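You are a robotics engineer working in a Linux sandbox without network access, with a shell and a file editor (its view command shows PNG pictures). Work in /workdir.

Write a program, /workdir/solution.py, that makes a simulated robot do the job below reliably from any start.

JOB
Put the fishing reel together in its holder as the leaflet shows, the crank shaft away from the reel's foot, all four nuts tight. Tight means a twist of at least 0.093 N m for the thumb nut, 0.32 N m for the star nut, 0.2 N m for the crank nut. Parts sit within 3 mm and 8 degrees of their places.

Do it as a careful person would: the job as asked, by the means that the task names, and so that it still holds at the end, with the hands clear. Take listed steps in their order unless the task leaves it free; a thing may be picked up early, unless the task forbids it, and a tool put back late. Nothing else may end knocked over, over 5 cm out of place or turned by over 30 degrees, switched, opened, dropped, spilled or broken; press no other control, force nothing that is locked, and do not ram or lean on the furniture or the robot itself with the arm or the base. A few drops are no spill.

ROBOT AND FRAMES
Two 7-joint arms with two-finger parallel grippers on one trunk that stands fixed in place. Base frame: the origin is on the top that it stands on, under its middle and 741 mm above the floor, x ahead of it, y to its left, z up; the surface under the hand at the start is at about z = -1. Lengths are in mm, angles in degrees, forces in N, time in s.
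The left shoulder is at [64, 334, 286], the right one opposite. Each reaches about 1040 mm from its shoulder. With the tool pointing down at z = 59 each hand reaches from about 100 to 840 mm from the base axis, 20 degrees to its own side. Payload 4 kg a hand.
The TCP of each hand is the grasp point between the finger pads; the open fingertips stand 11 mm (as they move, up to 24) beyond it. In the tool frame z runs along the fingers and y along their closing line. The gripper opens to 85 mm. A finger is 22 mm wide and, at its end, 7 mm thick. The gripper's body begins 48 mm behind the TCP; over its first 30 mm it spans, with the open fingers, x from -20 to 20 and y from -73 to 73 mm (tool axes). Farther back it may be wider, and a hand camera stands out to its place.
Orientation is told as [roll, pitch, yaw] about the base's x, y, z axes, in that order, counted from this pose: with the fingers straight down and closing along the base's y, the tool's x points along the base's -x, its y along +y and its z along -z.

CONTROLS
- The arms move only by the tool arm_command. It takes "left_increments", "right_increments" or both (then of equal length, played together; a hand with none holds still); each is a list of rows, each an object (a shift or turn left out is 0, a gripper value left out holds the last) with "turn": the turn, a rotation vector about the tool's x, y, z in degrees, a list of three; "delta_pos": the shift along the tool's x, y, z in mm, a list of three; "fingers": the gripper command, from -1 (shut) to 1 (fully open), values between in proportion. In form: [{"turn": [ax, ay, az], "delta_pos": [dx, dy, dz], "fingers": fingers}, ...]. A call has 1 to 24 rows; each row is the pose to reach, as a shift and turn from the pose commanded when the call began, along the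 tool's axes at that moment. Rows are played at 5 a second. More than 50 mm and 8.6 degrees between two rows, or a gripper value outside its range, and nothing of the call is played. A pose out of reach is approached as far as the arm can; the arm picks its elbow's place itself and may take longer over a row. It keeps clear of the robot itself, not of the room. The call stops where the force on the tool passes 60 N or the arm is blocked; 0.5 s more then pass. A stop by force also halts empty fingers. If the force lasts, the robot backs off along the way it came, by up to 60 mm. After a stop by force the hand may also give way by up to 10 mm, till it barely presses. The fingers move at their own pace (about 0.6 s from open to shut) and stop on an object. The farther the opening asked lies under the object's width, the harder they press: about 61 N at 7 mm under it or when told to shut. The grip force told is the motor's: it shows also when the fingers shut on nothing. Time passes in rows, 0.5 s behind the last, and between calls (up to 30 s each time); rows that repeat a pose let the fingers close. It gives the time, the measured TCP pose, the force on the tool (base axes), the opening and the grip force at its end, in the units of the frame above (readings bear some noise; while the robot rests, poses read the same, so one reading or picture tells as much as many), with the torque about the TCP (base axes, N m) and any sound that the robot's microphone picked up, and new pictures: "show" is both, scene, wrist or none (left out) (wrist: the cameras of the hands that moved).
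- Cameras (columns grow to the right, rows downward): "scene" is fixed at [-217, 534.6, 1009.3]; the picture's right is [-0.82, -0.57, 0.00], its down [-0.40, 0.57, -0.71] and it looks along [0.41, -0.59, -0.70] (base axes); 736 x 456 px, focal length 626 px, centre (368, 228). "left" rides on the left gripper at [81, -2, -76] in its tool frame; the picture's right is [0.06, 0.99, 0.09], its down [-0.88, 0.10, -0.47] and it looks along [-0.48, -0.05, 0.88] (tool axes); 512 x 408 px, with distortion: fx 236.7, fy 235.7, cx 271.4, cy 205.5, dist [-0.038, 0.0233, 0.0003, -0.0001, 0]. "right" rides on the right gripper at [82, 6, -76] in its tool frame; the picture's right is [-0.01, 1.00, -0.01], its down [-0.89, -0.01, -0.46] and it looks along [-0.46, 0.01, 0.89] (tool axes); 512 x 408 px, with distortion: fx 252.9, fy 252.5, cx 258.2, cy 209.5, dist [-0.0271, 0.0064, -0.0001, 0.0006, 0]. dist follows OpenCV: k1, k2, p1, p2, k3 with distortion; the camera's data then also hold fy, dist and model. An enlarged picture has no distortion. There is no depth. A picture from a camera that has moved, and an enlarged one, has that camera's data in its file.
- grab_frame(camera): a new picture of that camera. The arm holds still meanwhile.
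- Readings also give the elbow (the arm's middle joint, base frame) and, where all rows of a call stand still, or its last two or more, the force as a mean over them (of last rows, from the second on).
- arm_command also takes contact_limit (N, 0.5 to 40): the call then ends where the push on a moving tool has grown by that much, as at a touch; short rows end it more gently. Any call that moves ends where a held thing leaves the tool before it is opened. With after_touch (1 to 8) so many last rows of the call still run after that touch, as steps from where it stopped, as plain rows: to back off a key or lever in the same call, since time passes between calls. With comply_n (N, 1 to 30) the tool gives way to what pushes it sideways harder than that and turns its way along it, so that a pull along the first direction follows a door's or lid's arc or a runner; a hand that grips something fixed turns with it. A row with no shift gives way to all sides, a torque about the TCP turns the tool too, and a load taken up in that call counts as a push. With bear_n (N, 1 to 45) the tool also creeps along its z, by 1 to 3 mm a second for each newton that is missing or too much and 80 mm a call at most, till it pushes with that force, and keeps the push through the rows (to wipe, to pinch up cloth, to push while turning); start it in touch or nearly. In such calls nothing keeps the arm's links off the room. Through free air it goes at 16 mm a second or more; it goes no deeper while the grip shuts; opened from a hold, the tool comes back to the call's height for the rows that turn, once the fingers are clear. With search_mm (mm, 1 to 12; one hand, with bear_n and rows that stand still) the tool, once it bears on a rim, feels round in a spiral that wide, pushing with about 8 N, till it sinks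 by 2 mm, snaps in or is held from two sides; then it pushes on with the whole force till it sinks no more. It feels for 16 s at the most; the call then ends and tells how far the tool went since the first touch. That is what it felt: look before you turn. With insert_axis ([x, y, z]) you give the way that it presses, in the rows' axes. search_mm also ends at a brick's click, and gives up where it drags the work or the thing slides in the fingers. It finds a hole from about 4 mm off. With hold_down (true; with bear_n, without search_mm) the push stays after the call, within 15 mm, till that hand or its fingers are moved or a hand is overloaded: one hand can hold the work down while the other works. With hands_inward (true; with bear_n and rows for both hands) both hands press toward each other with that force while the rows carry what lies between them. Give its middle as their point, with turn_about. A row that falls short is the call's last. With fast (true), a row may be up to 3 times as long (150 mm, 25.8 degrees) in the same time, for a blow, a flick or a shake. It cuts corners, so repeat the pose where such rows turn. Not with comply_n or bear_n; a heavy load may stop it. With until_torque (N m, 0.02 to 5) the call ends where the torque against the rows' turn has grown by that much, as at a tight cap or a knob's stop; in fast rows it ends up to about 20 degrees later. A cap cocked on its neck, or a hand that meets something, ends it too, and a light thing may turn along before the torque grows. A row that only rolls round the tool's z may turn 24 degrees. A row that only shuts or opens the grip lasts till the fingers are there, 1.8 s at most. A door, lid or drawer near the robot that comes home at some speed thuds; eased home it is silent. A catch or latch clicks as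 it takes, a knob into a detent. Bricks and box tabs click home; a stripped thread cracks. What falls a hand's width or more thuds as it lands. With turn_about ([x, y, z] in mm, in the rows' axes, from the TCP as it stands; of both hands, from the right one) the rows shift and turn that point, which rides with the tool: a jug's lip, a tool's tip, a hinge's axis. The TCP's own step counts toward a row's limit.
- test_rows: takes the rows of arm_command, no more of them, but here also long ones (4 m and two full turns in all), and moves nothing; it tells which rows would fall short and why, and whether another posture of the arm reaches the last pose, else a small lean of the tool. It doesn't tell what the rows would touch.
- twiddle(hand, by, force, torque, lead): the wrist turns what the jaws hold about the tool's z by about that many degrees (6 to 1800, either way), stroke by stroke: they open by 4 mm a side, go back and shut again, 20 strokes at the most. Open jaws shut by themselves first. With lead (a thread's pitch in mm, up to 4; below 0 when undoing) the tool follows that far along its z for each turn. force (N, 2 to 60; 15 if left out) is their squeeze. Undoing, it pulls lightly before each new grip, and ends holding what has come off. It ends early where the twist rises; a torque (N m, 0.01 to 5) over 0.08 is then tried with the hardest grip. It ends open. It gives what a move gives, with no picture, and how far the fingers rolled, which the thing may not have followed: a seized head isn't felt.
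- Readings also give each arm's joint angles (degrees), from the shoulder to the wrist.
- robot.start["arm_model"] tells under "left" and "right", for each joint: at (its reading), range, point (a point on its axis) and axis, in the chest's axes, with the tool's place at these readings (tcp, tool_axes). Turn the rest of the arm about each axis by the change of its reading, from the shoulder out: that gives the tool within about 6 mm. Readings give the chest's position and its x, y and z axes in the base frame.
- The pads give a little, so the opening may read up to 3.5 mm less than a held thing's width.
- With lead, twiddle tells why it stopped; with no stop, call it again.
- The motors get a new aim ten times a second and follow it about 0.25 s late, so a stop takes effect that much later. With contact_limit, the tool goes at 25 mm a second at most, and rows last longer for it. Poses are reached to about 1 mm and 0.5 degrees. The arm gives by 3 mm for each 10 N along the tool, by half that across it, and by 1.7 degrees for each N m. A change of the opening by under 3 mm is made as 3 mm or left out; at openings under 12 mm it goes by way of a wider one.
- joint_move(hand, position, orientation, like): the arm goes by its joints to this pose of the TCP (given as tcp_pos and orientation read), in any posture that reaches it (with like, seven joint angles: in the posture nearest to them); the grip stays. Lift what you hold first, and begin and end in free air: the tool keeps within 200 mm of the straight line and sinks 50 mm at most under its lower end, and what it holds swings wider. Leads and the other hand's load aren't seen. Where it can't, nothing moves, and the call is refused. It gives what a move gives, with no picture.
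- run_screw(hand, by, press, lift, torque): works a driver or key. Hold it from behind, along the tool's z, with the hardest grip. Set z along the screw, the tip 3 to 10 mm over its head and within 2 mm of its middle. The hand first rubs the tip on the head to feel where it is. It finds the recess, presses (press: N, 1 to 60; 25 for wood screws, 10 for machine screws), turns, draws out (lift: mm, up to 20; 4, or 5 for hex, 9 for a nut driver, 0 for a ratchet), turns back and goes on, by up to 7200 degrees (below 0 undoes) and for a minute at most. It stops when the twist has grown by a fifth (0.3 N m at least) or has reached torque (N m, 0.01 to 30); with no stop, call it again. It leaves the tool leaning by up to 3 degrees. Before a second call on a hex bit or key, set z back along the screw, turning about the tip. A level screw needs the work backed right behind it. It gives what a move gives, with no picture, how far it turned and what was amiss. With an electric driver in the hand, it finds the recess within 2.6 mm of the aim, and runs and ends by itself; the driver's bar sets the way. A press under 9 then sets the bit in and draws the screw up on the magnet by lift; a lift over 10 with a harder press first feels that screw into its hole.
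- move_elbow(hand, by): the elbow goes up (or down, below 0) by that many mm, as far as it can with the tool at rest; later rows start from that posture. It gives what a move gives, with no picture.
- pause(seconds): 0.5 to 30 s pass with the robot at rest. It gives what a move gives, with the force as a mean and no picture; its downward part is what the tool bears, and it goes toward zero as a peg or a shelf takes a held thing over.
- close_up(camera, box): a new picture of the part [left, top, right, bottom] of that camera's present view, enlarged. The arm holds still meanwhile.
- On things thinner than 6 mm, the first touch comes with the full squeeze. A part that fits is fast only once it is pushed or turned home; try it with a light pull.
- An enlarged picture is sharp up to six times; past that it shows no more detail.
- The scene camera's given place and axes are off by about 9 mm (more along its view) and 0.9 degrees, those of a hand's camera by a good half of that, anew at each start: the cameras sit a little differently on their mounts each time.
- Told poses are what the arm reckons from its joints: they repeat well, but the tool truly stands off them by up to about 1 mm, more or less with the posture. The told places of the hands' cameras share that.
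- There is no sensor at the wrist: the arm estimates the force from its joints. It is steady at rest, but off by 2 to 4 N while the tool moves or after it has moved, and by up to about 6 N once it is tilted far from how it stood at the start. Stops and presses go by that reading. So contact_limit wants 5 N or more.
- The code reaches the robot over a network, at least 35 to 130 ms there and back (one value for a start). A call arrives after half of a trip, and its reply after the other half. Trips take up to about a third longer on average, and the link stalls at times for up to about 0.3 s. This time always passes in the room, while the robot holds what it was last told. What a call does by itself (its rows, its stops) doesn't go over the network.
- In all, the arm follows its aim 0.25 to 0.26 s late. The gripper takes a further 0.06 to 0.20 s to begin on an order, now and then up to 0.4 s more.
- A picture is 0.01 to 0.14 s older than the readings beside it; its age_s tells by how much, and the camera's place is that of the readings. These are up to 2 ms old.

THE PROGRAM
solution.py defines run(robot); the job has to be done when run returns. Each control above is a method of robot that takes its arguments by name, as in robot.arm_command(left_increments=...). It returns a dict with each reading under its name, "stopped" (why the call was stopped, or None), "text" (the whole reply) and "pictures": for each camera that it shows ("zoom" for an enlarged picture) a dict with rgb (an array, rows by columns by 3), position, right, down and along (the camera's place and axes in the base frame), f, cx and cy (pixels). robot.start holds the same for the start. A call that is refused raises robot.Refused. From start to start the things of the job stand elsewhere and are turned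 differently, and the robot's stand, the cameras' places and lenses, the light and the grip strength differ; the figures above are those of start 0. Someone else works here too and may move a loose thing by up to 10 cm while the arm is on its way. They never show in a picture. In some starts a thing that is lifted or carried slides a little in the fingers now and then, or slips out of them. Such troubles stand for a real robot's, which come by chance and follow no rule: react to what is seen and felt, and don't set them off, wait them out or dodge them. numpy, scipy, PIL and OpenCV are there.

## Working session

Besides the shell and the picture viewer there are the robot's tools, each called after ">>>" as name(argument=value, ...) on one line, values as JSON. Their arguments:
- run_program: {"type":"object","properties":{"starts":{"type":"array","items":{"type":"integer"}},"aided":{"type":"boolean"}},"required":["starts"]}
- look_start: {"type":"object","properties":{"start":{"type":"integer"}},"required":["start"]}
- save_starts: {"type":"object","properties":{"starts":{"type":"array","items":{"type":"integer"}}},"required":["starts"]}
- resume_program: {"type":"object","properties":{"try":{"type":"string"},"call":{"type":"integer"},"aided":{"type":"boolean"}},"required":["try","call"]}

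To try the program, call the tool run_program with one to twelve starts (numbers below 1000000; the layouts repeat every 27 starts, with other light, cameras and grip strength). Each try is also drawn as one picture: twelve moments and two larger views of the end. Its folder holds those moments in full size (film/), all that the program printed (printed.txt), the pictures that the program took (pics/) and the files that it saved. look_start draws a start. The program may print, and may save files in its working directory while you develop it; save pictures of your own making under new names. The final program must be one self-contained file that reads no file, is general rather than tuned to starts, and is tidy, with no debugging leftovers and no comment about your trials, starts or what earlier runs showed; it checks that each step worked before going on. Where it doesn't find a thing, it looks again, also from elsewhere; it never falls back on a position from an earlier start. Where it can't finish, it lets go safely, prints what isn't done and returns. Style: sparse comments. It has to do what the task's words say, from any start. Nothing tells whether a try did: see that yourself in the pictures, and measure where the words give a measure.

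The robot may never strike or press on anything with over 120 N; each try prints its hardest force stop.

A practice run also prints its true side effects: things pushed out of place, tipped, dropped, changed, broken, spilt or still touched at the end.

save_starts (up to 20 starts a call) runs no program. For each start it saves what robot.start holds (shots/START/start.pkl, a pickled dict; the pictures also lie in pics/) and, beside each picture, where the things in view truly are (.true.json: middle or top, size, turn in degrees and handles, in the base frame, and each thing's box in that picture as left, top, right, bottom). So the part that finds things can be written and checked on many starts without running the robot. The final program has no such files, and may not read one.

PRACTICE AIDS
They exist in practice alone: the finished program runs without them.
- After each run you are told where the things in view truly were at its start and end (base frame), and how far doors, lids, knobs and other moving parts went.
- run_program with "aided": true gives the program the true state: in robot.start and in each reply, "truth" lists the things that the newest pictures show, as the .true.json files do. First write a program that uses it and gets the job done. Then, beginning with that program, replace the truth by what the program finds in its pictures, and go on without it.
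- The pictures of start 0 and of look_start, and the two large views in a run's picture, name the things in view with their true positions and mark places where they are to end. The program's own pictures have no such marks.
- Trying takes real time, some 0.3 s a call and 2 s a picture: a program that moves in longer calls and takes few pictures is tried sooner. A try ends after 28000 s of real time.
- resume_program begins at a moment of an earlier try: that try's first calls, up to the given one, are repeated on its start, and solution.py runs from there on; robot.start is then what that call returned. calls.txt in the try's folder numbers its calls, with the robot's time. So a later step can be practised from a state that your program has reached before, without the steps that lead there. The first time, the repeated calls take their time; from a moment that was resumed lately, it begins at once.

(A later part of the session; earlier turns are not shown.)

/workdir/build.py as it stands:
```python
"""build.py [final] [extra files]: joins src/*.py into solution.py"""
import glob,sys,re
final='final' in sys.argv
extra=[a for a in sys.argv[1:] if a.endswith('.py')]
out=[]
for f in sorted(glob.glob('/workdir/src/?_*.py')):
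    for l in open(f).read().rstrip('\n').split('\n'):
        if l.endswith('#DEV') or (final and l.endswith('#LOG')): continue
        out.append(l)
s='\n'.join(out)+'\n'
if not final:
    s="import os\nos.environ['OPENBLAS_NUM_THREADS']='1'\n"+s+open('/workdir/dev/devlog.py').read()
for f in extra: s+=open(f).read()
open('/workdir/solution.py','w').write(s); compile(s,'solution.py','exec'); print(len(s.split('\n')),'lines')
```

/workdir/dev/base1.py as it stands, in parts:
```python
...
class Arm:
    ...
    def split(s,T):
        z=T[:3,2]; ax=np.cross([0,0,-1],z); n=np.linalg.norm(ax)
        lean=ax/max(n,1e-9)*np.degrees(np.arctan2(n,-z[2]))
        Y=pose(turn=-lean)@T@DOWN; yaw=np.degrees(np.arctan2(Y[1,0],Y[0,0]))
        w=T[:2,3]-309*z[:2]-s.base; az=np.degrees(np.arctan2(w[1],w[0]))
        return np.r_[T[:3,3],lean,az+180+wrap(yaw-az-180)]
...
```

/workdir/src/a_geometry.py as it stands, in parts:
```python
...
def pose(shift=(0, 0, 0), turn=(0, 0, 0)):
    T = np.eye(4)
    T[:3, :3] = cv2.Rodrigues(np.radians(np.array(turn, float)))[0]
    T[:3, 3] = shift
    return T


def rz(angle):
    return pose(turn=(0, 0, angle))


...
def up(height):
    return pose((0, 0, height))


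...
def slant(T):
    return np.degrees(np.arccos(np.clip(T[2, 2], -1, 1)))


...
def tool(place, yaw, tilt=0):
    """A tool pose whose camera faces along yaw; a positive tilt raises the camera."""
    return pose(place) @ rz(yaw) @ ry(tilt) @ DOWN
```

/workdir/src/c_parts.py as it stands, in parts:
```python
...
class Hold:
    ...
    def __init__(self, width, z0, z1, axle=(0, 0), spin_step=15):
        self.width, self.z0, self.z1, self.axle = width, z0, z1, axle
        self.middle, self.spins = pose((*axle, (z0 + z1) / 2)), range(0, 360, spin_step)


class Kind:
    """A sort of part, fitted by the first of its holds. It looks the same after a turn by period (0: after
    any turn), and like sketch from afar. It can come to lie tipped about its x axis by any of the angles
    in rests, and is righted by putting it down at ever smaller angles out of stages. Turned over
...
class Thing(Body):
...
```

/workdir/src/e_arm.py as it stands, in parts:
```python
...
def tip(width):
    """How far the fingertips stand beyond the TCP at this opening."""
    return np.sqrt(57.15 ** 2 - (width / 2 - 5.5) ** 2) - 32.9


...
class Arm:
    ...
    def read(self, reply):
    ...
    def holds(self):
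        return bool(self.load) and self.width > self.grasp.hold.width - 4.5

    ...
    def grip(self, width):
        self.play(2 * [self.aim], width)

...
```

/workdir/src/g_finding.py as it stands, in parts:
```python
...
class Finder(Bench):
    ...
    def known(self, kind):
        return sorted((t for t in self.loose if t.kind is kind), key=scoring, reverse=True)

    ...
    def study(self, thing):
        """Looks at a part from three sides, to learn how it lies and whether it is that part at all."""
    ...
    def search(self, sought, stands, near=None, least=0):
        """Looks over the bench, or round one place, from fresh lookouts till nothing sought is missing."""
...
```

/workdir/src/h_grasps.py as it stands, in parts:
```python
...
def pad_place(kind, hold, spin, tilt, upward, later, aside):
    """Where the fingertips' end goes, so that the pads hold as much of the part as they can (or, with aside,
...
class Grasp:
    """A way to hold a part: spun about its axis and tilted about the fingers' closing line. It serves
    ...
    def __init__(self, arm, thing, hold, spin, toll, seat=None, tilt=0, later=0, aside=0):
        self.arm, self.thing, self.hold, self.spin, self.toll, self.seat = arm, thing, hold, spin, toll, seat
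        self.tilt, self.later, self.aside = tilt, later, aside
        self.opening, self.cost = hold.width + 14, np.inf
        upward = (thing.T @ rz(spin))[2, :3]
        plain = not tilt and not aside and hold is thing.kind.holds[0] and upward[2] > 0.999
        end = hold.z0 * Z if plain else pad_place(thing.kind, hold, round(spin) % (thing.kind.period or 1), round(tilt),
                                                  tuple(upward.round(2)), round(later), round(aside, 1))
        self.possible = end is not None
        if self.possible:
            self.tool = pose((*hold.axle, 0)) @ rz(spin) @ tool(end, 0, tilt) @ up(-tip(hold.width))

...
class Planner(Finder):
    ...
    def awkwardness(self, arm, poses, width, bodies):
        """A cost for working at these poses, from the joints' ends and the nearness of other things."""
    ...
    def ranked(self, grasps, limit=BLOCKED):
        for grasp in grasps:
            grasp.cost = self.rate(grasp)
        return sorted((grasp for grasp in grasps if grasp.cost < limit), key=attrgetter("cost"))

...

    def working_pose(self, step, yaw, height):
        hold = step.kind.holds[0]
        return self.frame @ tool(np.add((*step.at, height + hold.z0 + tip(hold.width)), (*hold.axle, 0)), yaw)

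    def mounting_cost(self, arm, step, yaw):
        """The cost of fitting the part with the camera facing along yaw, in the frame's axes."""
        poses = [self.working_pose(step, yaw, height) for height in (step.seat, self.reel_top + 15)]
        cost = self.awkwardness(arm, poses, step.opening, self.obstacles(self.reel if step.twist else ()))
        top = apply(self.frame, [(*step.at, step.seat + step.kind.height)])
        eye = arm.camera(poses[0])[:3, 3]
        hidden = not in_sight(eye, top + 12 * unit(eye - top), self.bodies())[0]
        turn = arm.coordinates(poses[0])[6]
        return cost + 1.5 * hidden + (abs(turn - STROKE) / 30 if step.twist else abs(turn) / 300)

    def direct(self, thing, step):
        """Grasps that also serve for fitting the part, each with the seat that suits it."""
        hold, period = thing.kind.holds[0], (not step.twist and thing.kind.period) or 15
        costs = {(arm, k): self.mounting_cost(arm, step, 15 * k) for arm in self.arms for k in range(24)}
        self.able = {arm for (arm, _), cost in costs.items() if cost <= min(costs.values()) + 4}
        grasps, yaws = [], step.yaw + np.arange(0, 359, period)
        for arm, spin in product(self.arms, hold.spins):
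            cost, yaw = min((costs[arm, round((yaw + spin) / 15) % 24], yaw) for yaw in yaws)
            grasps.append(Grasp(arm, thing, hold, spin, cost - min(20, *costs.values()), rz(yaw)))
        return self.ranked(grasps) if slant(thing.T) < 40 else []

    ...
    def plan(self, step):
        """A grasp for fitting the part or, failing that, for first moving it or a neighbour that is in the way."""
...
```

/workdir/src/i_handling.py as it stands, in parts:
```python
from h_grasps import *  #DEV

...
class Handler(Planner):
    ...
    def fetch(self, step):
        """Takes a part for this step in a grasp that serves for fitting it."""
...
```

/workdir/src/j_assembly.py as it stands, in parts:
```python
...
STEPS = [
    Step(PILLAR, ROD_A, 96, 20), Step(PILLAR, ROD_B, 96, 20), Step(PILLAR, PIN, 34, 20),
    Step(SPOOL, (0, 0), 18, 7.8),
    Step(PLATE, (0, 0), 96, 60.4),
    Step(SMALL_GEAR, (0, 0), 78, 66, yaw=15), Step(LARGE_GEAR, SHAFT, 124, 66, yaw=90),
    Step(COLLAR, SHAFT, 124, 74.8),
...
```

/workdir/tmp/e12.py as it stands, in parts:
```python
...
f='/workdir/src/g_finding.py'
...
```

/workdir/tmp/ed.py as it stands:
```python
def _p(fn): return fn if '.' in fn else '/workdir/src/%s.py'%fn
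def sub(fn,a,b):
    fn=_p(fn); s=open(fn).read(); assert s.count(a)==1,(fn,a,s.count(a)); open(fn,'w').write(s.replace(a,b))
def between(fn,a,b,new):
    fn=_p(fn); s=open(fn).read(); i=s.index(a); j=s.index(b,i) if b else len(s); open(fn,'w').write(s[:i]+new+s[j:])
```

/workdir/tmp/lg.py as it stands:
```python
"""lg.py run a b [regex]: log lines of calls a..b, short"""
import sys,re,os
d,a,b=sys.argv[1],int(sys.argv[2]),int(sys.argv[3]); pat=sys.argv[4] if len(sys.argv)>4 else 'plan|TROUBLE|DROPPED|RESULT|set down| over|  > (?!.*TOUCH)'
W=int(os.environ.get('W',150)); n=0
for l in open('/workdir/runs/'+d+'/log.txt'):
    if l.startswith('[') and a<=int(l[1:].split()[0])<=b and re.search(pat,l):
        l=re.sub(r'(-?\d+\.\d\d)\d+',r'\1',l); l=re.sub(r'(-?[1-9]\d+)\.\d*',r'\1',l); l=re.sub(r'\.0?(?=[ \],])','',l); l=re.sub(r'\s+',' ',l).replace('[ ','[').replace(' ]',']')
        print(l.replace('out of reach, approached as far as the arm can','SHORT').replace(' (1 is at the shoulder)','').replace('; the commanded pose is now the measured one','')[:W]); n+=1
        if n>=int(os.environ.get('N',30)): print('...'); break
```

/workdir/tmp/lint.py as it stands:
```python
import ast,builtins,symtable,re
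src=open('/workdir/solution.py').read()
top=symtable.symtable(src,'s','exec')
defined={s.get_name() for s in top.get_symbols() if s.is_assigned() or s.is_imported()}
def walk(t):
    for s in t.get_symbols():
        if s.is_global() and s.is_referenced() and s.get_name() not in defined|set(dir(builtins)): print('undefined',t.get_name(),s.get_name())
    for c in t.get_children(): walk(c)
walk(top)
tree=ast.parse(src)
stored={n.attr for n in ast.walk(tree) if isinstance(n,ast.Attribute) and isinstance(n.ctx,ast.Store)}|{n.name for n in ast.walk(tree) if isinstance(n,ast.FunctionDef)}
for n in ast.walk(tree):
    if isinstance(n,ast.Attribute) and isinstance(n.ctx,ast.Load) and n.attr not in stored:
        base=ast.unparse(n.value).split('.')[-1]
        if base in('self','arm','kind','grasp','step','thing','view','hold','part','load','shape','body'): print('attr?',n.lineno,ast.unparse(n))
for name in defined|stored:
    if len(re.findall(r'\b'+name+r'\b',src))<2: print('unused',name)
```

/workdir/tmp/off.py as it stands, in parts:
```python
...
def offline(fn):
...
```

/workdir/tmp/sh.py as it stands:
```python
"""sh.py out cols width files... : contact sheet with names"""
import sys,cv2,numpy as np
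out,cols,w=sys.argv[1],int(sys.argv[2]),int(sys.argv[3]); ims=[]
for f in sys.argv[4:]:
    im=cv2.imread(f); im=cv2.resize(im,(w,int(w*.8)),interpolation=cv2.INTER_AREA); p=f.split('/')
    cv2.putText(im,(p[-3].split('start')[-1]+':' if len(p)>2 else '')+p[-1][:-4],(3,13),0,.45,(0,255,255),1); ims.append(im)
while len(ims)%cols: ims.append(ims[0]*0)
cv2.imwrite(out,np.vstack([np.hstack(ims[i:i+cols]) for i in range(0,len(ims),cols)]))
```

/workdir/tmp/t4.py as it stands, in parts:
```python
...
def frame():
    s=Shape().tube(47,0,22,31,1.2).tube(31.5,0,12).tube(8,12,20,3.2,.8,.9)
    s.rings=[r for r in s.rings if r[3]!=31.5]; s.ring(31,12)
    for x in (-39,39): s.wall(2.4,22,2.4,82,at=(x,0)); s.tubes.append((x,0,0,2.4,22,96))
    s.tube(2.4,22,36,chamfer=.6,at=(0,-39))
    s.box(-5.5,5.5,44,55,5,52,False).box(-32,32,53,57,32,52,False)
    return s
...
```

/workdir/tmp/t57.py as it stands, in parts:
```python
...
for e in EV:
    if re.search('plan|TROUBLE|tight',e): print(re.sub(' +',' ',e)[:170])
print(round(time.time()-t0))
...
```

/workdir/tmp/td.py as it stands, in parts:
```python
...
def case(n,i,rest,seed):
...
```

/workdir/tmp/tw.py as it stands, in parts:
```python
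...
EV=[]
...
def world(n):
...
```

```bash
cd /workdir/tmp && cat > t58.py <<'E'
from td import *
b,st,t=case(15,7,0,1)
for i in range(14):
    b,st,t=case(15,i,0,1)
    print(st.kind.name,[round(min(b.mounting_cost(a,st,15*k) for k in range(24)),1) for a in b.arms],end='; ')
b,st,t=case(15,7,0,1)
try: b.fetch(st)
except Trouble as e: print(e)
for e in EV[:30]:
    if re.search('plan|TROUBLE|tight',e): print(re.sub(' +',' ',e)[:170])
E
timeout 300 python3 t58.py
```

```text
pillar [np.float64(3.1), np.float64(3.8)]; pillar [np.float64(inf), np.float64(3.8)]; pillar [np.float64(2.6), np.float64(inf)]; spool [np.float64(inf), np.float64(2.6)]; bridge plate [np.float64(inf), np.float64(1.8)]; small gear [np.float64(inf), np.float64(9.4)]; large gear [np.float64(9.2), np.float64(inf)]; drag collar [np.float64(inf), np.float64(inf)]; gear cover [np.float64(inf), np.float64(7.4)]; thumb nut [np.float64(1.3), np.float64(1.3)]; thumb nut [np.float64(inf), np.float64(1.3)]; star nut [np.float64(1.9), np.float64(1.5)]; crank [np.float64(8.1), np.float64(7.8)]; crank nut [np.float64(inf), np.float64(1.2)]; the drag collar could not be picked up
 plan left drag collar [ 369.6 -149.6 24.1] slant 0.0 spin 135 tilt 0.0 later 0 open 29 cost 10.4 relay
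 plan left drag collar [ 277.1 -152.6 6.8] slant 0.0 spin 255 tilt 0.0 later 0 open 29 cost 8.2 relay
 plan left drag collar [ 217.1 -112.6 6.8] slant 0.0 spin 0 tilt 0.0 later 0 open 29 cost 8.1 relay
 plan left drag collar [ 277.1 -152.6 6.8] slant 0.0 spin 120 tilt 0.0 later 0 open 29 cost 8.2 relay
 plan left drag collar [ 217.1 -112.6 6.8] slant 0.0 spin 225 tilt 0.0 later 0 open 29 cost 8.1 relay
 plan left drag collar [ 277.1 -152.6 6.8] slant 0.0 spin 345 tilt 0.0 later 0 open 29 cost 8.2 relay
 plan left drag collar [ 217.1 -112.6 6.8] slant 0.0 spin 90 tilt 0.0 later 0 open 29 cost 8.1 relay
 plan left drag collar [ 277.1 -152.6 6.8] slant 0.0 spin 210 tilt 0.0 later 0 open 29 cost 8.2 relay
```

```bash
cd /workdir/tmp && python3 - <<'E'
from ed import *
sub('h_grasps','''        plain = not tilt and not aside and hold is thing.kind.holds[0] and upward[2] > 0.999
        end = hold.z0 * Z if plain else pad_place(thing.kind, hold, round(spin) % (thing.kind.period or 1), round(tilt),
                                                  tuple(upward.round(2)), round(later), round(aside, 1))
''','''        if abs(tilt) < 10 and not aside and hold is thing.kind.holds[0] and upward[2] > 0.999:
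            end = hold.lowest(tilt) * Z
        else:
            end = pad_place(thing.kind, hold, round(spin) % (thing.kind.period or 1), round(tilt),
                            tuple(upward.round(2)), round(later), round(aside, 1))
''')
sub('c_parts','''range(0, 360, spin_step)
''','''range(0, 360, spin_step)

    def lowest(self, tilt):
        """How low the middle of a tilted fingertip's end may go."""
        return self.z0 + 11 * abs(np.sin(np.radians(tilt)))
''')
between('h_grasps','    def working_pose(','        cost = self.awkwardness(arm, poses, step.opening','''    def working_pose(self, step, yaw, height, tilt=0):
        hold = step.kind.holds[0]
        end = np.add((*step.at, height), (*hold.axle, hold.lowest(tilt)))
        return self.frame @ tool(end, yaw, tilt) @ up(-tip(hold.width))

    def mounting_cost(self, arm, step, yaw, tilt=0):
        """The cost of fitting the part with the camera facing along yaw, in the frame's axes."""
        poses = [self.working_pose(step, yaw, height, tilt) for height in (step.seat, self.reel_top + 15)]
''')
between('h_grasps','        costs = {(arm, k)','        return self.ranked(grasps) if','''        for tilts in ((0,), (-9, 0, 9)):
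            costs = {(arm, tilt, k): self.mounting_cost(arm, step, 15 * k, tilt)
                     for arm, tilt, k in product(self.arms, tilts, range(24))}
            least = min(costs.values())
            if least < 20 or step.twist:
                break
        self.able = {arm for (arm, _, _), cost in costs.items() if cost <= least + 4}
        grasps, yaws = [], step.yaw + np.arange(0, 359, period)
        for arm, tilt, spin in product(self.arms, tilts, hold.spins):
            cost, yaw = min((costs[arm, tilt, round((yaw + spin) / 15) % 24], yaw) for yaw in yaws)
            grasps.append(Grasp(arm, thing, hold, spin, cost - min(20, least), rz(yaw), tilt))
''')
E
cat > t58.py <<'E'
from td import *
for n in map(int,sys.argv[1:]):
  if not world(n): print(n,'none'); continue
  out=[]; b=world(n); b.loose=[]; F=b.frame
  for i,st in enumerate(STEPS):
    for dz in (-12,12):
      b.frame=pose((0,0,12-F[2,3]+dz))@F; b.table=b.frame[2,3]-16; b.holder.T[2,3]=b.frame[2,3]
      c=[min(b.mounting_cost(a,st,15*k) for k in range(24)) for a in b.arms]
      if min(c)>12: out.append('%d %s %+d: %.0f -> %.0f'%(i,st.kind.name,dz,min(c),min(b.mounting_cost(a,st,15*k,t) for k in range(24) for a in b.arms for t in (9,-9))))
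    b.reel.append(Thing(st.kind,pose((*st.at,st.home))))
  print(n,[round(norm((F[:3,3]-a.shoulder)[:2])) for a in b.arms],out)
E
(timeout 550 python3 t58.py $(seq 0 13) > td1.txt 2>&1 &  timeout 550 python3 t58.py $(seq 14 26) > td2.txt 2>&1; wait); cat td1.txt td2.txt | tr '\n' ';'; python3 tw.py 15 | cut -c1-300
```

```text
0 [644, 265] [];1 [473, 344] [];2 [407, 391] [];3 [485, 420] [];4 [602, 278] [];5 [618, 239] [];6 [618, 313] [];7 [619, 192] [];8 [396, 639] [];9 [474, 409] [];10 [682, 322] [];11 [711, 443] [];12 [330, 637] [];13 [492, 404] [];14 [339, 427] [];15 [704, 237] ['1 pillar -12: inf -> 3', '6 large gear +12: inf -> 8'];16 [692, 259] [];17 [491, 394] [];18 [330, 621] [];19 [346, 504] [];20 [389, 536] [];21 [346, 560] [];22 none;23 [366, 476] [];24 [304, 565] [];25 [502, 347] [];26 none;15 ok 16 s; made up ['thumb nut'] relays ['r small gear t-12.0 l0 c10.2', 'l large gear t-32.9 l0 c13.4', 'r thumb nut t-22.0 l0 c12.1'] ['SCREW gap 36.6 [36.6 60.  60.  60. ] [-90. 235.]']
```

```bash
cd /workdir && python3 build.py dev/x4.py && python3 tmp/lint.py | grep -v "undefined top"; cp -r src old/src_026
```

```text
2232 lines
attr? 2210 self.done
attr? 2221 self.done
attr? 2211 self.done
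unused __getattr__
```

>>> run_program(starts=[33,61,35,63,37,39,40,42], aided=true)

```text
start 33: the program ran to its end; ended at 1670 s after 1159 calls; force stops 0; side effects: none; picture: runs/026_start33/film.png
truly, at the start (base frame, mm): spacer pillar middle [211.0, -49.0, 16.0], turned 142.0 degrees; spacer pillar middle [181.0, -224.0, 16.0], turned 132.0 degrees; spacer pillar middle [482.0, 120.0, 16.0], turned -33.0 degrees; line spool middle [486.0, -358.0, 31.0], turned 178.0 degrees; bridge plate middle [311.0, 122.0, 28.0], turned -144.0 degrees; small gear middle [342.0, -540.0, 2.0], turned -84.0 degrees; large gear middle [430.0, -563.0, 0.0], turned 96.0 degrees; drag collar middle [263.0, -13.0, 5.0], turned 169.0 degrees; gear cover middle [179.0, -558.0, 9.0], turned -16.0 degrees; double crank middle [198.0, -359.0, 11.0], turned -101.0 degrees; thumb nut middle [342.0, -112.0, 3.0], turned 69.0 degrees; thumb nut middle [360.0, -371.0, 3.0], turned -51.0 degrees; star nut middle [410.0, -361.0, 2.0], turned 51.0 degrees; crank nut middle [520.0, -221.0, 4.0], turned 74.0 degrees; leaflet middle [692.0, -257.0, 128.0], turned -93.0 degrees; spool block middle [376.0, 8.0, 9.0], turned -123.0 degrees
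truly, at the end (base frame, mm): spacer pillar middle [350.0, -252.0, 52.0], turned 137.0 degrees; spacer pillar middle [311.0, -212.0, 52.0], turned -55.0 degrees; spacer pillar middle [352.0, -175.0, 52.0], turned -79.0 degrees; line spool middle [351.0, -213.0, 55.0], turned -93.0 degrees; bridge plate middle [351.0, -214.0, 104.0], turned -91.0 degrees; small gear middle [351.0, -214.0, 84.0], turned -176.0 degrees; large gear middle [327.0, -213.0, 82.0], turned -129.0 degrees; drag collar middle [327.0, -214.0, 96.0], turned 101.0 degrees; gear cover middle [179.0, -558.0, 9.0], turned -16.0 degrees; double crank middle [198.0, -359.0, 11.0], turned -101.0 degrees; thumb nut middle [353.0, -117.0, 3.0], turned 102.0 degrees; thumb nut middle [369.0, -399.0, 3.0], turned 90.0 degrees; star nut middle [410.0, -361.0, 2.0], turned 51.0 degrees; crank nut middle [520.0, -221.0, 4.0], turned 74.0 degrees
Trying anew: let slip.
Trying anew: let slip.
Trying anew: let slip.
Trying anew: let slip.
Trying anew: let slip.
Trying anew: let slip.
Trying anew: the gear cover cannot be gripped where it is.
Trying anew: the gear cover cannot be gripped where it is.
Trying anew: the gear cover cannot be gripped where it is.
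Trying anew: the gear cover cannot be gripped where it is.
Stopped the gear cover cannot be gripped where it is 6

start 61: the program ran to its end; ended at 1342 s after 956 calls; force stops 0; side effects: none; picture: runs/026_start61/film.png
truly, at the start (base frame, mm): spacer pillar middle [378.0, -235.0, 11.0], turned 15.0 degrees; spacer pillar middle [358.0, -369.0, 11.0], turned -135.0 degrees; spacer pillar middle [79.0, -251.0, 11.0], turned -161.0 degrees; line spool middle [125.0, -192.0, 26.0], turned 63.0 degrees; bridge plate middle [149.0, -30.0, 23.0], turned 27.0 degrees; small gear middle [147.0, -321.0, -3.0], turned -114.0 degrees; large gear middle [264.0, 21.0, -5.0], turned -162.0 degrees; drag collar middle [259.0, -441.0, 0.0], turned 20.0 degrees; gear cover middle [198.0, -515.0, 4.0], turned -50.0 degrees; double crank middle [433.0, -513.0, 6.0], turned -39.0 degrees; thumb nut middle [247.0, -396.0, -2.0], turned -148.0 degrees; thumb nut middle [198.0, -413.0, -2.0], turned -76.0 degrees; star nut middle [429.0, -256.0, -3.0], turned 165.0 degrees; leaflet middle [589.0, -225.0, 123.0], turned -96.0 degrees; fishing line carton middle [526.0, -764.0, 141.0], turned -179.0 degrees; spool block middle [364.0, -85.0, 4.0], turned -137.0 degrees
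truly, at the end (base frame, mm): spacer pillar middle [243.0, -223.0, 47.0], turned -114.0 degrees; spacer pillar middle [237.0, -302.0, 47.0], turned -169.0 degrees; spacer pillar middle [201.0, -260.0, 47.0], turned -91.0 degrees; line spool middle [240.0, -263.0, 50.0], turned -46.0 degrees; bridge plate middle [240.0, -263.0, 99.0], turned -94.0 degrees; small gear middle [240.0, -263.0, 79.0], turned -89.0 degrees; large gear middle [217.0, -261.0, 77.0], turned -107.0 degrees; drag collar middle [216.0, -261.0, 91.0], turned -176.0 degrees; gear cover middle [198.0, -515.0, 4.0], turned -50.0 degrees; double crank middle [433.0, -513.0, 6.0], turned -39.0 degrees; thumb nut middle [247.0, -396.0, -2.0], turned -148.0 degrees; thumb nut middle [198.0, -413.0, -2.0], turned -76.0 degrees; star nut middle [429.0, -256.0, -3.0], turned 165.0 degrees; crank nut middle [137.0, -426.0, -1.0], turned 133.0 degrees
Trying anew: let slip.
Trying anew: let slip.
Trying anew: the gear cover cannot be gripped where it is.
Trying anew: the gear cover cannot be gripped where it is.
Trying anew: the gear cover cannot be gripped where it is.
Trying anew: the gear cover cannot be gripped where it is.
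Stopped the gear cover cannot be gripped where it is 6

start 35: the program ran to its end; ended at 544 s after 467 calls; force stops 0; side effects: none; picture: runs/026_start35/film.png
truly, at the start (base frame, mm): spacer pillar middle [598.0, 98.0, 14.0], turned -134.0 degrees; spacer pillar middle [451.0, 42.0, 14.0], turned 176.0 degrees; spacer pillar middle [707.0, 407.0, 14.0], turned -19.0 degrees; line spool middle [568.0, 180.0, 29.0], turned 73.0 degrees; bridge plate middle [579.0, 456.0, 26.0], turned -46.0 degrees; small gear middle [540.0, 315.0, 0.0], turned -133.0 degrees; large gear middle [379.0, 350.0, -1.0], turned 25.0 degrees; drag collar middle [276.0, 95.0, 4.0], turned -94.0 degrees; gear cover middle [282.0, -36.0, 8.0], turned 17.0 degrees; double crank middle [429.0, -127.0, 10.0], turned 150.0 degrees; thumb nut middle [464.0, -42.0, 1.0], turned -122.0 degrees; thumb nut middle [268.0, 248.0, 1.0], turned 53.0 degrees; star nut middle [433.0, -3.0, 0.0], turned -162.0 degrees; crank nut middle [324.0, 71.0, 3.0], turned -112.0 degrees; reel frame middle [434.0, 188.0, 58.0], turned -129.0 degrees; leaflet middle [686.0, -13.0, 127.0], turned -128.0 degrees
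truly, at the end (base frame, mm): spacer pillar middle [485.0, -79.0, 0.0], turned 77.0 degrees; spacer pillar middle [456.0, 221.0, 50.0], turned -88.0 degrees; spacer pillar middle [707.0, 407.0, 14.0], turned -19.0 degrees; line spool middle [568.0, 180.0, 29.0], turned 73.0 degrees; bridge plate middle [579.0, 456.0, 26.0], turned -46.0 degrees; small gear middle [540.0, 315.0, 0.0], turned -133.0 degrees; large gear middle [379.0, 350.0, -1.0], turned 25.0 degrees; drag collar middle [276.0, 95.0, 4.0], turned -94.0 degrees; gear cover middle [282.0, -36.0, 8.0], turned 17.0 degrees; double crank middle [429.0, -127.0, 10.0], turned 150.0 degrees; thumb nut middle [464.0, -42.0, 1.0], turned -122.0 degrees; thumb nut middle [268.0, 248.0, 1.0], turned 53.0 degrees; star nut middle [433.0, -3.0, 0.0], turned -162.0 degrees; crank nut middle [324.0, 71.0, 3.0], turned -112.0 degrees; fishing line carton middle [396.0, -382.0, 34.0], turned -122.0 degrees
Trying anew: let slip.
Trying anew: the pillar cannot be gripped where it is.
Trying anew: the pillar cannot be gripped where it is.
Trying anew: the pillar cannot be gripped where it is.
Trying anew: the pillar cannot be gripped where it is.
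Stopped the pillar cannot be gripped where it is 13

start 63: the program ran to its end; ended at 2340 s after 1602 calls; force stops 0; side effects: none; picture: runs/026_start63/film.png
truly, at the start (base frame, mm): spacer pillar middle [443.0, -89.0, 12.0], turned -162.0 degrees; spacer pillar middle [482.0, 56.0, 12.0], turned -97.0 degrees; spacer pillar middle [489.0, 239.0, 12.0], turned 121.0 degrees; line spool middle [450.0, -203.0, 27.0], turned 140.0 degrees; bridge plate middle [381.0, 344.0, 24.0], turned -16.0 degrees; large gear middle [120.0, -236.0, -3.0], turned -59.0 degrees; drag collar middle [194.0, -106.0, 2.0], turned -24.0 degrees; gear cover middle [391.0, -369.0, 6.0], turned -75.0 degrees; double crank middle [257.0, -171.0, 8.0], turned 47.0 degrees; thumb nut middle [525.0, 54.0, -1.0], turned 83.0 degrees; thumb nut middle [261.0, 92.0, -1.0], turned 82.0 degrees; star nut middle [459.0, 9.0, -2.0], turned 88.0 degrees; crank nut middle [343.0, 96.0, 1.0], turned -64.0 degrees; leaflet middle [661.0, 64.0, 125.0], turned -80.0 degrees; reel frame middle [357.0, -43.0, 56.0], turned -85.0 degrees; fishing line carton middle [717.0, -491.0, 32.0], turned -91.0 degrees
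truly, at the end (base frame, mm): spacer pillar middle [352.0, -81.0, 48.0], turned 170.0 degrees; spacer pillar middle [312.0, -44.0, 48.0], turned -93.0 degrees; line spool middle [352.0, -42.0, 51.0], turned -144.0 degrees; bridge plate middle [351.0, -43.0, 100.0], turned -88.0 degrees; drag collar middle [327.0, -43.0, 92.0], turned 49.0 degrees; gear cover middle [351.0, -43.0, 87.0], turned -87.0 degrees; double crank middle [327.0, -44.0, 129.0], turned 91.0 degrees; thumb nut middle [353.0, -81.0, 99.0], turned -26.0 degrees; thumb nut middle [350.0, -3.0, 99.0], turned -98.0 degrees; star nut middle [327.0, -43.0, 108.0], turned 84.0 degrees; crank nut middle [327.0, -43.0, 130.0], turned 13.0 degrees
Trying anew: let slip.
Trying anew: let slip.
Trying anew: let slip.
Trying anew: let slip.
Trying anew: the star nut did not come up.
Trying anew: let slip.

start 37: the program ran to its end; ended at 3352 s after 2864 calls; force stops 0; side effects: none; picture: runs/026_start37/film.png
truly, at the start (base frame, mm): spacer pillar middle [371.0, -341.0, 35.0], turned -148.0 degrees; spacer pillar middle [483.0, -93.0, 19.0], turned -35.0 degrees; spacer pillar middle [549.0, -351.0, 19.0], turned 73.0 degrees; line spool middle [195.0, -146.0, 34.0], turned 86.0 degrees; bridge plate middle [210.0, 22.0, 31.0], turned 16.0 degrees; small gear middle [399.0, -541.0, 5.0], turned 145.0 degrees; large gear middle [532.0, -311.0, 4.0], turned -73.0 degrees; drag collar middle [352.0, -655.0, 9.0], turned -36.0 degrees; gear cover middle [480.0, -400.0, 13.0], turned 178.0 degrees; double crank middle [540.0, -514.0, 15.0], turned -91.0 degrees; thumb nut middle [352.0, -131.0, 6.0], turned 133.0 degrees; thumb nut middle [250.0, -197.0, 6.0], turned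 105.0 degrees; star nut middle [307.0, -420.0, 5.0], turned -121.0 degrees; crank nut middle [518.0, -190.0, 8.0], turned 164.0 degrees; spool block middle [413.0, -67.0, 12.0], turned -77.0 degrees; leaflet middle [706.0, -170.0, 132.0], turned -90.0 degrees
truly, at the end (base frame, mm): spacer pillar middle [374.0, -232.0, 55.0], turned -28.0 degrees; spacer pillar middle [376.0, -309.0, 55.0], turned -49.0 degrees; spacer pillar middle [336.0, -271.0, 55.0], turned 46.0 degrees; line spool middle [375.0, -271.0, 58.0], turned 73.0 degrees; bridge plate middle [375.0, -270.0, 107.0], turned -89.0 degrees; drag collar middle [351.0, -270.0, 99.0], turned 12.0 degrees; gear cover middle [376.0, -270.0, 94.0], turned -88.0 degrees; double crank middle [351.0, -271.0, 136.0], turned 91.0 degrees; thumb nut middle [375.0, -232.0, 106.0], turned 152.0 degrees; thumb nut middle [376.0, -310.0, 106.0], turned 77.0 degrees; star nut middle [351.0, -271.0, 115.0], turned -35.0 degrees; crank nut middle [351.0, -271.0, 137.0], turned -105.0 degrees
Trying anew: let slip.
Trying anew: the right arm was held up on its way.
Trying anew: let slip.
Trying anew: let slip.
Trying anew: the right arm was held up on its way.
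Trying anew: the crank did not come up.

start 39: the program ran to its end; ended at 3619 s after 2813 calls; force stops 0; side effects: fr crank nut on the floor; picture: runs/026_start39/film.png
truly, at the start (base frame, mm): spacer pillar middle [466.0, 293.0, 11.0], turned -175.0 degrees; spacer pillar middle [408.0, 95.0, 11.0], turned 161.0 degrees; spacer pillar middle [514.0, 546.0, 11.0], turned 24.0 degrees; line spool middle [337.0, 427.0, 26.0], turned -56.0 degrees; bridge plate middle [200.0, 521.0, 23.0], turned -113.0 degrees; small gear middle [298.0, -59.0, -3.0], turned -39.0 degrees; large gear middle [515.0, 238.0, -5.0], turned 21.0 degrees; drag collar middle [520.0, 422.0, 0.0], turned -80.0 degrees; gear cover middle [191.0, -105.0, 4.0], turned 161.0 degrees; double crank middle [372.0, -153.0, 6.0], turned -176.0 degrees; thumb nut middle [474.0, 113.0, -2.0], turned 0.0 degrees; thumb nut middle [154.0, 384.0, -2.0], turned 101.0 degrees; star nut middle [221.0, 237.0, -3.0], turned -34.0 degrees; crank nut middle [205.0, 174.0, -1.0], turned 2.0 degrees; reel frame middle [378.0, 225.0, 55.0], turned -94.0 degrees; spool block middle [457.0, 440.0, 4.0], turned -94.0 degrees
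truly, at the end (base frame, mm): spacer pillar middle [333.0, 230.0, 47.0], turned -31.0 degrees; spacer pillar middle [376.0, 265.0, 47.0], turned -70.0 degrees; line spool middle [372.0, 226.0, 50.0], turned 162.0 degrees; bridge plate middle [373.0, 226.0, 99.0], turned -96.0 degrees; drag collar middle [349.0, 229.0, 91.0], turned -3.0 degrees; gear cover middle [372.0, 226.0, 86.0], turned -96.0 degrees; double crank middle [348.0, 229.0, 128.0], turned 85.0 degrees; thumb nut middle [368.0, 187.0, 98.0], turned 63.0 degrees; thumb nut middle [376.0, 265.0, 98.0], turned 32.0 degrees; star nut middle [349.0, 228.0, 107.0], turned 9.0 degrees; crank nut middle [-3235.0, -2648.0, -739.0], turned -116.0 degrees
Trying anew: let slip.
Trying anew: let slip.
Trying anew: the spool has moved.
Trying anew: let slip.
Trying anew: let slip.
Trying anew: let slip.
Trying anew: let slip.
Trying anew: the crank nut cannot be gripped where it is.
Trying anew: no crank nut was found.
Trying anew: the crank nut cannot be gripped where it is.
Stopped the crank nut cannot be gripped where it is 1

start 40: the program ran to its end; ended at 1454 s after 1085 calls; force stops 0; side effects: none; picture: runs/026_start40/film.png
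truly, at the start (base frame, mm): spacer pillar middle [470.0, 285.0, 14.0], turned 53.0 degrees; spacer pillar middle [414.0, 278.0, 14.0], turned -83.0 degrees; spacer pillar middle [392.0, -127.0, 30.0], turned -40.0 degrees; line spool middle [492.0, -162.0, 29.0], turned 160.0 degrees; bridge plate middle [326.0, 236.0, 26.0], turned 6.0 degrees; small gear middle [514.0, 258.0, 0.0], turned 167.0 degrees; large gear middle [223.0, -72.0, -1.0], turned 29.0 degrees; drag collar middle [117.0, 2.0, 4.0], turned -138.0 degrees; gear cover middle [193.0, -147.0, 8.0], turned -69.0 degrees; double crank middle [375.0, -412.0, 10.0], turned 103.0 degrees; thumb nut middle [361.0, -181.0, 1.0], turned 17.0 degrees; thumb nut middle [263.0, 125.0, 1.0], turned -35.0 degrees; star nut middle [377.0, -266.0, 0.0], turned 93.0 degrees; crank nut middle [91.0, -252.0, 3.0], turned 49.0 degrees; fishing line carton middle [690.0, -515.0, 34.0], turned -68.0 degrees; spool block middle [475.0, 173.0, 7.0], turned -48.0 degrees
truly, at the end (base frame, mm): spacer pillar middle [321.0, -58.0, 50.0], turned -86.0 degrees; spacer pillar middle [360.0, -97.0, 50.0], turned -129.0 degrees; spacer pillar middle [360.0, -19.0, 50.0], turned -9.0 degrees; line spool middle [360.0, -58.0, 53.0], turned -46.0 degrees; bridge plate middle [360.0, -57.0, 102.0], turned -90.0 degrees; small gear middle [359.0, -58.0, 82.0], turned 36.0 degrees; large gear middle [336.0, -57.0, 81.0], turned 158.0 degrees; drag collar middle [336.0, -57.0, 95.0], turned 43.0 degrees; gear cover middle [240.0, -135.0, 16.0], turned -88.0 degrees; double crank middle [375.0, -412.0, 10.0], turned 103.0 degrees; thumb nut middle [361.0, 102.0, 1.0], turned -44.0 degrees; thumb nut middle [263.0, 125.0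, 1.0], turned -35.0 degrees; star nut middle [377.0, -266.0, 0.0], turned 93.0 degrees; crank nut middle [91.0, -252.0, 3.0], turned 49.0 degrees
Trying anew: let slip.
Trying anew: let slip.
Trying anew: let slip.
Trying anew: the small gear has moved.
Trying anew: let slip.
Trying anew: let slip.
Trying anew: the gear cover cannot be gripped where it is.
Trying anew: the gear cover cannot be gripped where it is.
Trying anew: the gear cover cannot be gripped where it is.
Stopped the gear cover cannot be gripped where it is 6

start 42: the program ran to its end; ended at 6424 s after 5711 calls; force stops 0; side effects: none; picture: runs/026_start42/film.png
truly, at the start (base frame, mm): spacer pillar middle [460.0, -320.0, 32.0], turned 12.0 degrees; spacer pillar middle [159.0, -152.0, 18.0], turned -91.0 degrees; spacer pillar middle [192.0, -269.0, 18.0], turned -129.0 degrees; line spool middle [497.0, -60.0, 33.0], turned 23.0 degrees; bridge plate middle [267.0, -7.0, 30.0], turned -111.0 degrees; small gear middle [248.0, -463.0, 4.0], turned -43.0 degrees; large gear middle [85.0, -20.0, 2.0], turned 142.0 degrees; drag collar middle [312.0, -202.0, 7.0], turned 45.0 degrees; gear cover middle [158.0, -629.0, 11.0], turned -75.0 degrees; double crank middle [375.0, -683.0, 13.0], turned 108.0 degrees; thumb nut middle [458.0, -319.0, 5.0], turned 138.0 degrees; thumb nut middle [470.0, -230.0, 5.0], turned 82.0 degrees; star nut middle [208.0, -220.0, 4.0], turned -73.0 degrees; crank nut middle [441.0, -251.0, 6.0], turned 13.0 degrees; spool block middle [383.0, -97.0, 11.0], turned -90.0 degrees; float carton middle [586.0, 149.0, 48.0], turned -79.0 degrees
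truly, at the end (base frame, mm): spacer pillar middle [502.0, -328.0, 4.0], turned -151.0 degrees; spacer pillar middle [257.0, -332.0, 54.0], turned -105.0 degrees; spacer pillar middle [296.0, -371.0, 54.0], turned 36.0 degrees; line spool middle [296.0, -332.0, 57.0], turned 83.0 degrees; bridge plate middle [297.0, -329.0, 105.0], turned -90.0 degrees; drag collar middle [273.0, -330.0, 98.0], turned 165.0 degrees; gear cover middle [296.0, -331.0, 93.0], turned -90.0 degrees; double crank middle [273.0, -327.0, 135.0], turned -63.0 degrees; thumb nut middle [295.0, -293.0, 102.0], turned 160.0 degrees; thumb nut middle [296.0, -371.0, 108.0], turned -53.0 degrees; star nut middle [273.0, -329.0, 114.0], turned -38.0 degrees; crank nut middle [96.0, -375.0, 8.0], turned -120.0 degrees
Trying anew: let slip.
Trying anew: let slip.
Trying anew: let slip.
Trying anew: the left arm was held up on its way.
Trying anew: the left arm was held up on its way.
Trying anew: the left arm was held up on its way.
Trying anew: the left arm was held up on its way.
Trying anew: the right arm was held up on its way.
Trying anew: let slip.
Trying anew: the right arm was held up on its way.
Trying anew: let slip.
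Trying anew: let slip.
Trying anew: the star nut did not go on.
Trying anew: the crank has moved.
Trying anew: let slip.
Trying anew: no crank was found.
Trying anew: the crank did not go on.
Trying anew: the crank did not go on.
Trying anew: the crank nut is not in its place.
Trying anew: no crank nut was found.
Trying anew: no crank nut was found.
Trying anew: no crank nut was found.
Stopped no crank nut was found 1
```

```bash
cd /workdir; for s in 33 61 40; do tail -n 14 runs/026_start$s/log.txt | head -5 | cut -c1-170; echo; done; N=12 python3 tmp/lg.py 026_start35 380 470 'DROPPED|studied|poses|plan'; grep -h END runs/026*/log.txt
```

```text
[1153 1628]   TROUBLE the gear cover cannot be gripped where it is
[1153 1628] STEP 8 gear cover
[1153 1628]   TROUBLE the gear cover cannot be gripped where it is
[1153 1628] STEP 8 gear cover
[1153 1628]   TROUBLE the gear cover cannot be gripped where it is

[945 1296] STEP 8 gear cover
[945 1296]   TROUBLE the gear cover cannot be gripped where it is
[945 1296] STEP 8 gear cover
[945 1296]   TROUBLE the gear cover cannot be gripped where it is
[945 1296] STOPPED the gear cover cannot be gripped where it is

[1080 1426]    poses [10.55  0.63  6.18] [168.35   0.65   6.37] [169.25   0.67   5.69]
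[1080 1426]   studied gear cover 10.55 0.7 -> 168.35 0.65 [ 243.18 -133.32    6.07] | true [-3.2 -1.7  9.9] yaw 155 tilt 10
[1080 1426] STEP 8 gear cover
[1080 1426]   TROUBLE the gear cover cannot be gripped where it is
[1080 1426] STEP 8 gear cover

[412 449] poses [0.13 0.62 4.53] [89 0.1 0.77] 
[412 449] studied pillar 0.1 0.61 -> 0.13 0.62 [450 41 14] | true [0.4 0.5 -0.3] yaw 0 tilt 0 
[425 466] poses [0.06 0.1 0.77] [90 0.1 0.77] 
[425 466] studied pillar 89 0.41 -> 0.06 0.1 [418 285 30] | true [32 -243 -16] yaw -0 tilt 0 
[425 466] plan left pillar [450 41 14] slant 0.13 spin 75 tilt 0 later 0 open 26 cost 1.12 
[1159 1670] END 182.16 rss 316
[467 544] END 101.04 rss 266
[2864 3352] END 248.27 rss 305
[2813 3619] END 494.58 rss 366
[1085 1454] END 113.66 rss 315
[5706 6424] END 1032.7 rss 360
[956 1342] END 134.9 rss 281
[1602 2340] END 192.74 rss 313
```

```bash
cd /workdir/tmp && cat > t59.py <<'E'
from tw import *
for s,n in (('33',1153),('61',945),('35',None)):
    fs=sorted(glob.glob('../runs/026_start%s/state_*.pkl'%s),key=lambda f:int(f.split('_')[-1][:-4])); b=offline(fs[-1]); st=b.todo[0]
    print(s,[(t.middle,round(slant(t.T)),round(t.score,2)) for t in b.known(st.kind)])
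    try: g=b.plan(st); print(g.cost,g.tilt)
    except Trouble as e: print(e,[a.name for a in b.able])
E
python3 t59.py; cd ..; for s in 33 61; do grep -n "gear cover" runs/026_start$s/log.txt | grep -v "STEP\|TROUBLE\|surveyed\|stand" | cut -c1-200; done; N=12 python3 tmp/lg.py 026_start35 426 470 'studied|poses|plan|STEP'; grep DROPPED runs/026_start35/log.txt
```

```text
33 [(array([ 351.2, -213.6,   28.4]), 0, 0.45)]
the gear cover cannot be gripped where it is ['right', 'left']
61 [(array([ 240.4, -260.6,   23.3]), 0, 0.42)]
the gear cover cannot be gripped where it is ['left']
35 [(array([542.4, -91.1,  13.7]), 116, 0.38)]
the pillar cannot be gripped where it is ['left', 'right']
60:[167 213]     suspect gear cover 0 0.553909 0.45 [ 351.25 -213.56   28.39]
683:[1153 1628] STOPPED the gear cover cannot be gripped where it is
61:[169 213]     suspect gear cover 0 0.4189881 0.42 [ 240.36 -260.63   23.32]
559:[945 1296] STOPPED the gear cover cannot be gripped where it is
[460 517] STEP 1 pillar 
[460 517] STEP 1 pillar 
[460 517] STEP 1 pillar 
[460 517] STEP 1 pillar 
[460 517] STEP 1 pillar 
[265 322] DROPPED pillar [([175.0, 211.0, -11.0], 90), ([101.0, 109.0, 3.0], 0), ([-343.0, 77.0, 5.0], 0)] [-37.05  69.8  153.58]
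```

```bash
cd /workdir; W=130 N=40 python3 tmp/lg.py 026_start35 265 470 'studied|plan|suspect|TRUE'; python3 tmp/sh.py tmp/o.png 6 260 $(ls runs/026_start35/snaps/*study* | head -12)
```

```text
[289 333] suspect pillar 90 0.32 0.29 [565 149 -0.62] 
[294 333] suspect pillar 90 0.29 0.25 [430 267 8.5] 
[307 349] suspect pillar 0 0.28 0.29 [342 174 32] 
[310 349] suspect pillar 90 0.34 0.27 [534 217 -0.61] 
[314 349] suspect pillar 90 0.30 0.28 [608 230 14] 
[333 362] suspect pillar 90 0.39 0.28 [431 282 8.2] 
[336 362] suspect pillar 90 0.33 0.29 [608 229 14] 
[340 362] suspect pillar 90 0.30 0.31 [521 209 8.64] 
[356 394] studied pillar 90 0.31 -> 90 0.13 [520 208 15] | true [-69 -166 -1.2] yaw 0 tilt 0 
[364 400] suspect pillar 0 0.45 0.29 [418 298 29] 
[365 400] suspect pillar 0 0.34 0.26 [339 199 29] 
[368 400] suspect pillar 0 0.22 0.61 [450 42 14] 
[391 411] suspect pillar 90 0.34 0.36 [393 104 -0.55] 
[392 411] suspect pillar 90 0.31 0.41 [430 287 4.69] 
[412 449] studied pillar 0.1 0.61 -> 0.13 0.62 [450 41 14] | true [0.4 0.5 -0.3] yaw 0 tilt 0 
[425 466] studied pillar 89 0.41 -> 0.06 0.1 [418 285 30] | true [32 -243 -16] yaw -0 tilt 0 
[425 466] plan left pillar [450 41 14] slant 0.13 spin 75 tilt 0 later 0 open 26 cost 1.12 
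[443 494] TRUE spacer pillar [461 193 140] yaw -103 tilt 0 was [[547, 143, 140]] 
[453 504] TRUE spacer pillar [456 221 53] yaw -88 tilt 0 was [[461, 193, 140]] 
```

View /workdir/tmp/o.png

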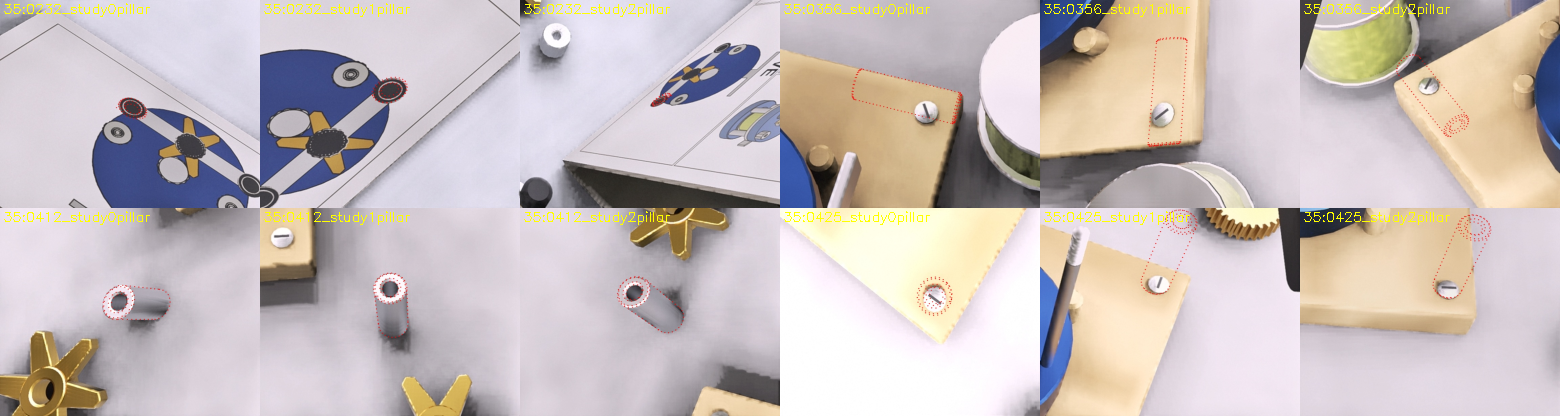

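```bash
cd /workdir; W=130 N=40 python3 tmp/lg.py 026_start35 0 240 'stand|suspect pillar'; for s in 33 61 35 63 37 39 40 42; do grep surveyed runs/026_start$s/log.txt | python3 -c "
import sys,re
l=sys.stdin.read(); print($s,l[:10],' '.join('%s%s'%(''.join(w[:2] for w in n.split()),q[1:]) for n,q in re.findall(r\"'([a-z ]+)', ([0-9.]+)\",l)))"; done
```

```text
[138 174] stand right [60 500 363 -0 -0 0 100] 131 ['spool', 'block', 'crank', 'bridge plate', 'gear cover', 'star nut', 'large ge
[172 190] suspect pillar 0 0.46 0.66 [597 95 13] 
[173 190] suspect pillar 0 0.46 0.61 [450 40 14] 
[176 190] suspect pillar 0 0.29 0.28 [553 -31 13] 
[178 190] suspect pillar 0 0.24 0.43 [522 -79 15] 
[178 190] stand left [20 360 363 -0 -0 0 100] 124 ['bridge plate'] 
[198 232] stand right [60 360 363 0 0 -0 -50] 122 [] 
33 [223 268]  sp.65 bl.67 brpl.77 geco.45 stnu.59 drco.56 crnu.57 thnu.51 smge.49 pi.61 pi.56 pi.66 cr.58 lage.42 thnu.43
61 [218 259]  sp.64 bl.7 brpl.74 geco.42 stnu.62 lage.71 drco.61 crnu.49 thnu.55 thnu.53 pi.57 pi.63 pi.65 cr.6 smge.61
35 [215 246]  sp.63 bl.65 cr.57 geco.65 stnu.6 lage.45 drco.65 crnu.52 thnu.53 thnu.55 smge.6 pi.66 pi.61 pi.43 brpl.73
63 [196 216]  sp.65 bl.63 cr.55 brpl.76 geco.6 stnu.56 lage.51 drco.53 crnu.47 thnu.53 thnu.63 smge.56 pi.58 pi.63 pi.63
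37 [207 240]  sp.62 bl.64 cr.55 brpl.74 geco.6 stnu.56 lage.47 crnu.45 thnu.62 thnu.54 smge.6 pi.56 pi.7 pi.47 drco.56
39 [211 251]  sp.63 bl.67 brpl.74 stnu.57 lage.53 drco.55 crnu.56 thnu.67 pi.7 pi.66 pi.63 cr.57 geco.65 thnu.53 smge.59
40 [203 223]  sp.66 bl.59 brpl.75 geco.71 stnu.58 lage.66 drco.59 thnu.64 thnu.51 smge.65 pi.64 pi.73 pi.68 cr.53 crnu.53
42 [284 266]  sp.61 bl.6 brpl.75 geco.69 stnu.54 drco.59 crnu.51 thnu.58 smge.57 pi.61 pi.49 pi.65 lage.56 cr.58
```

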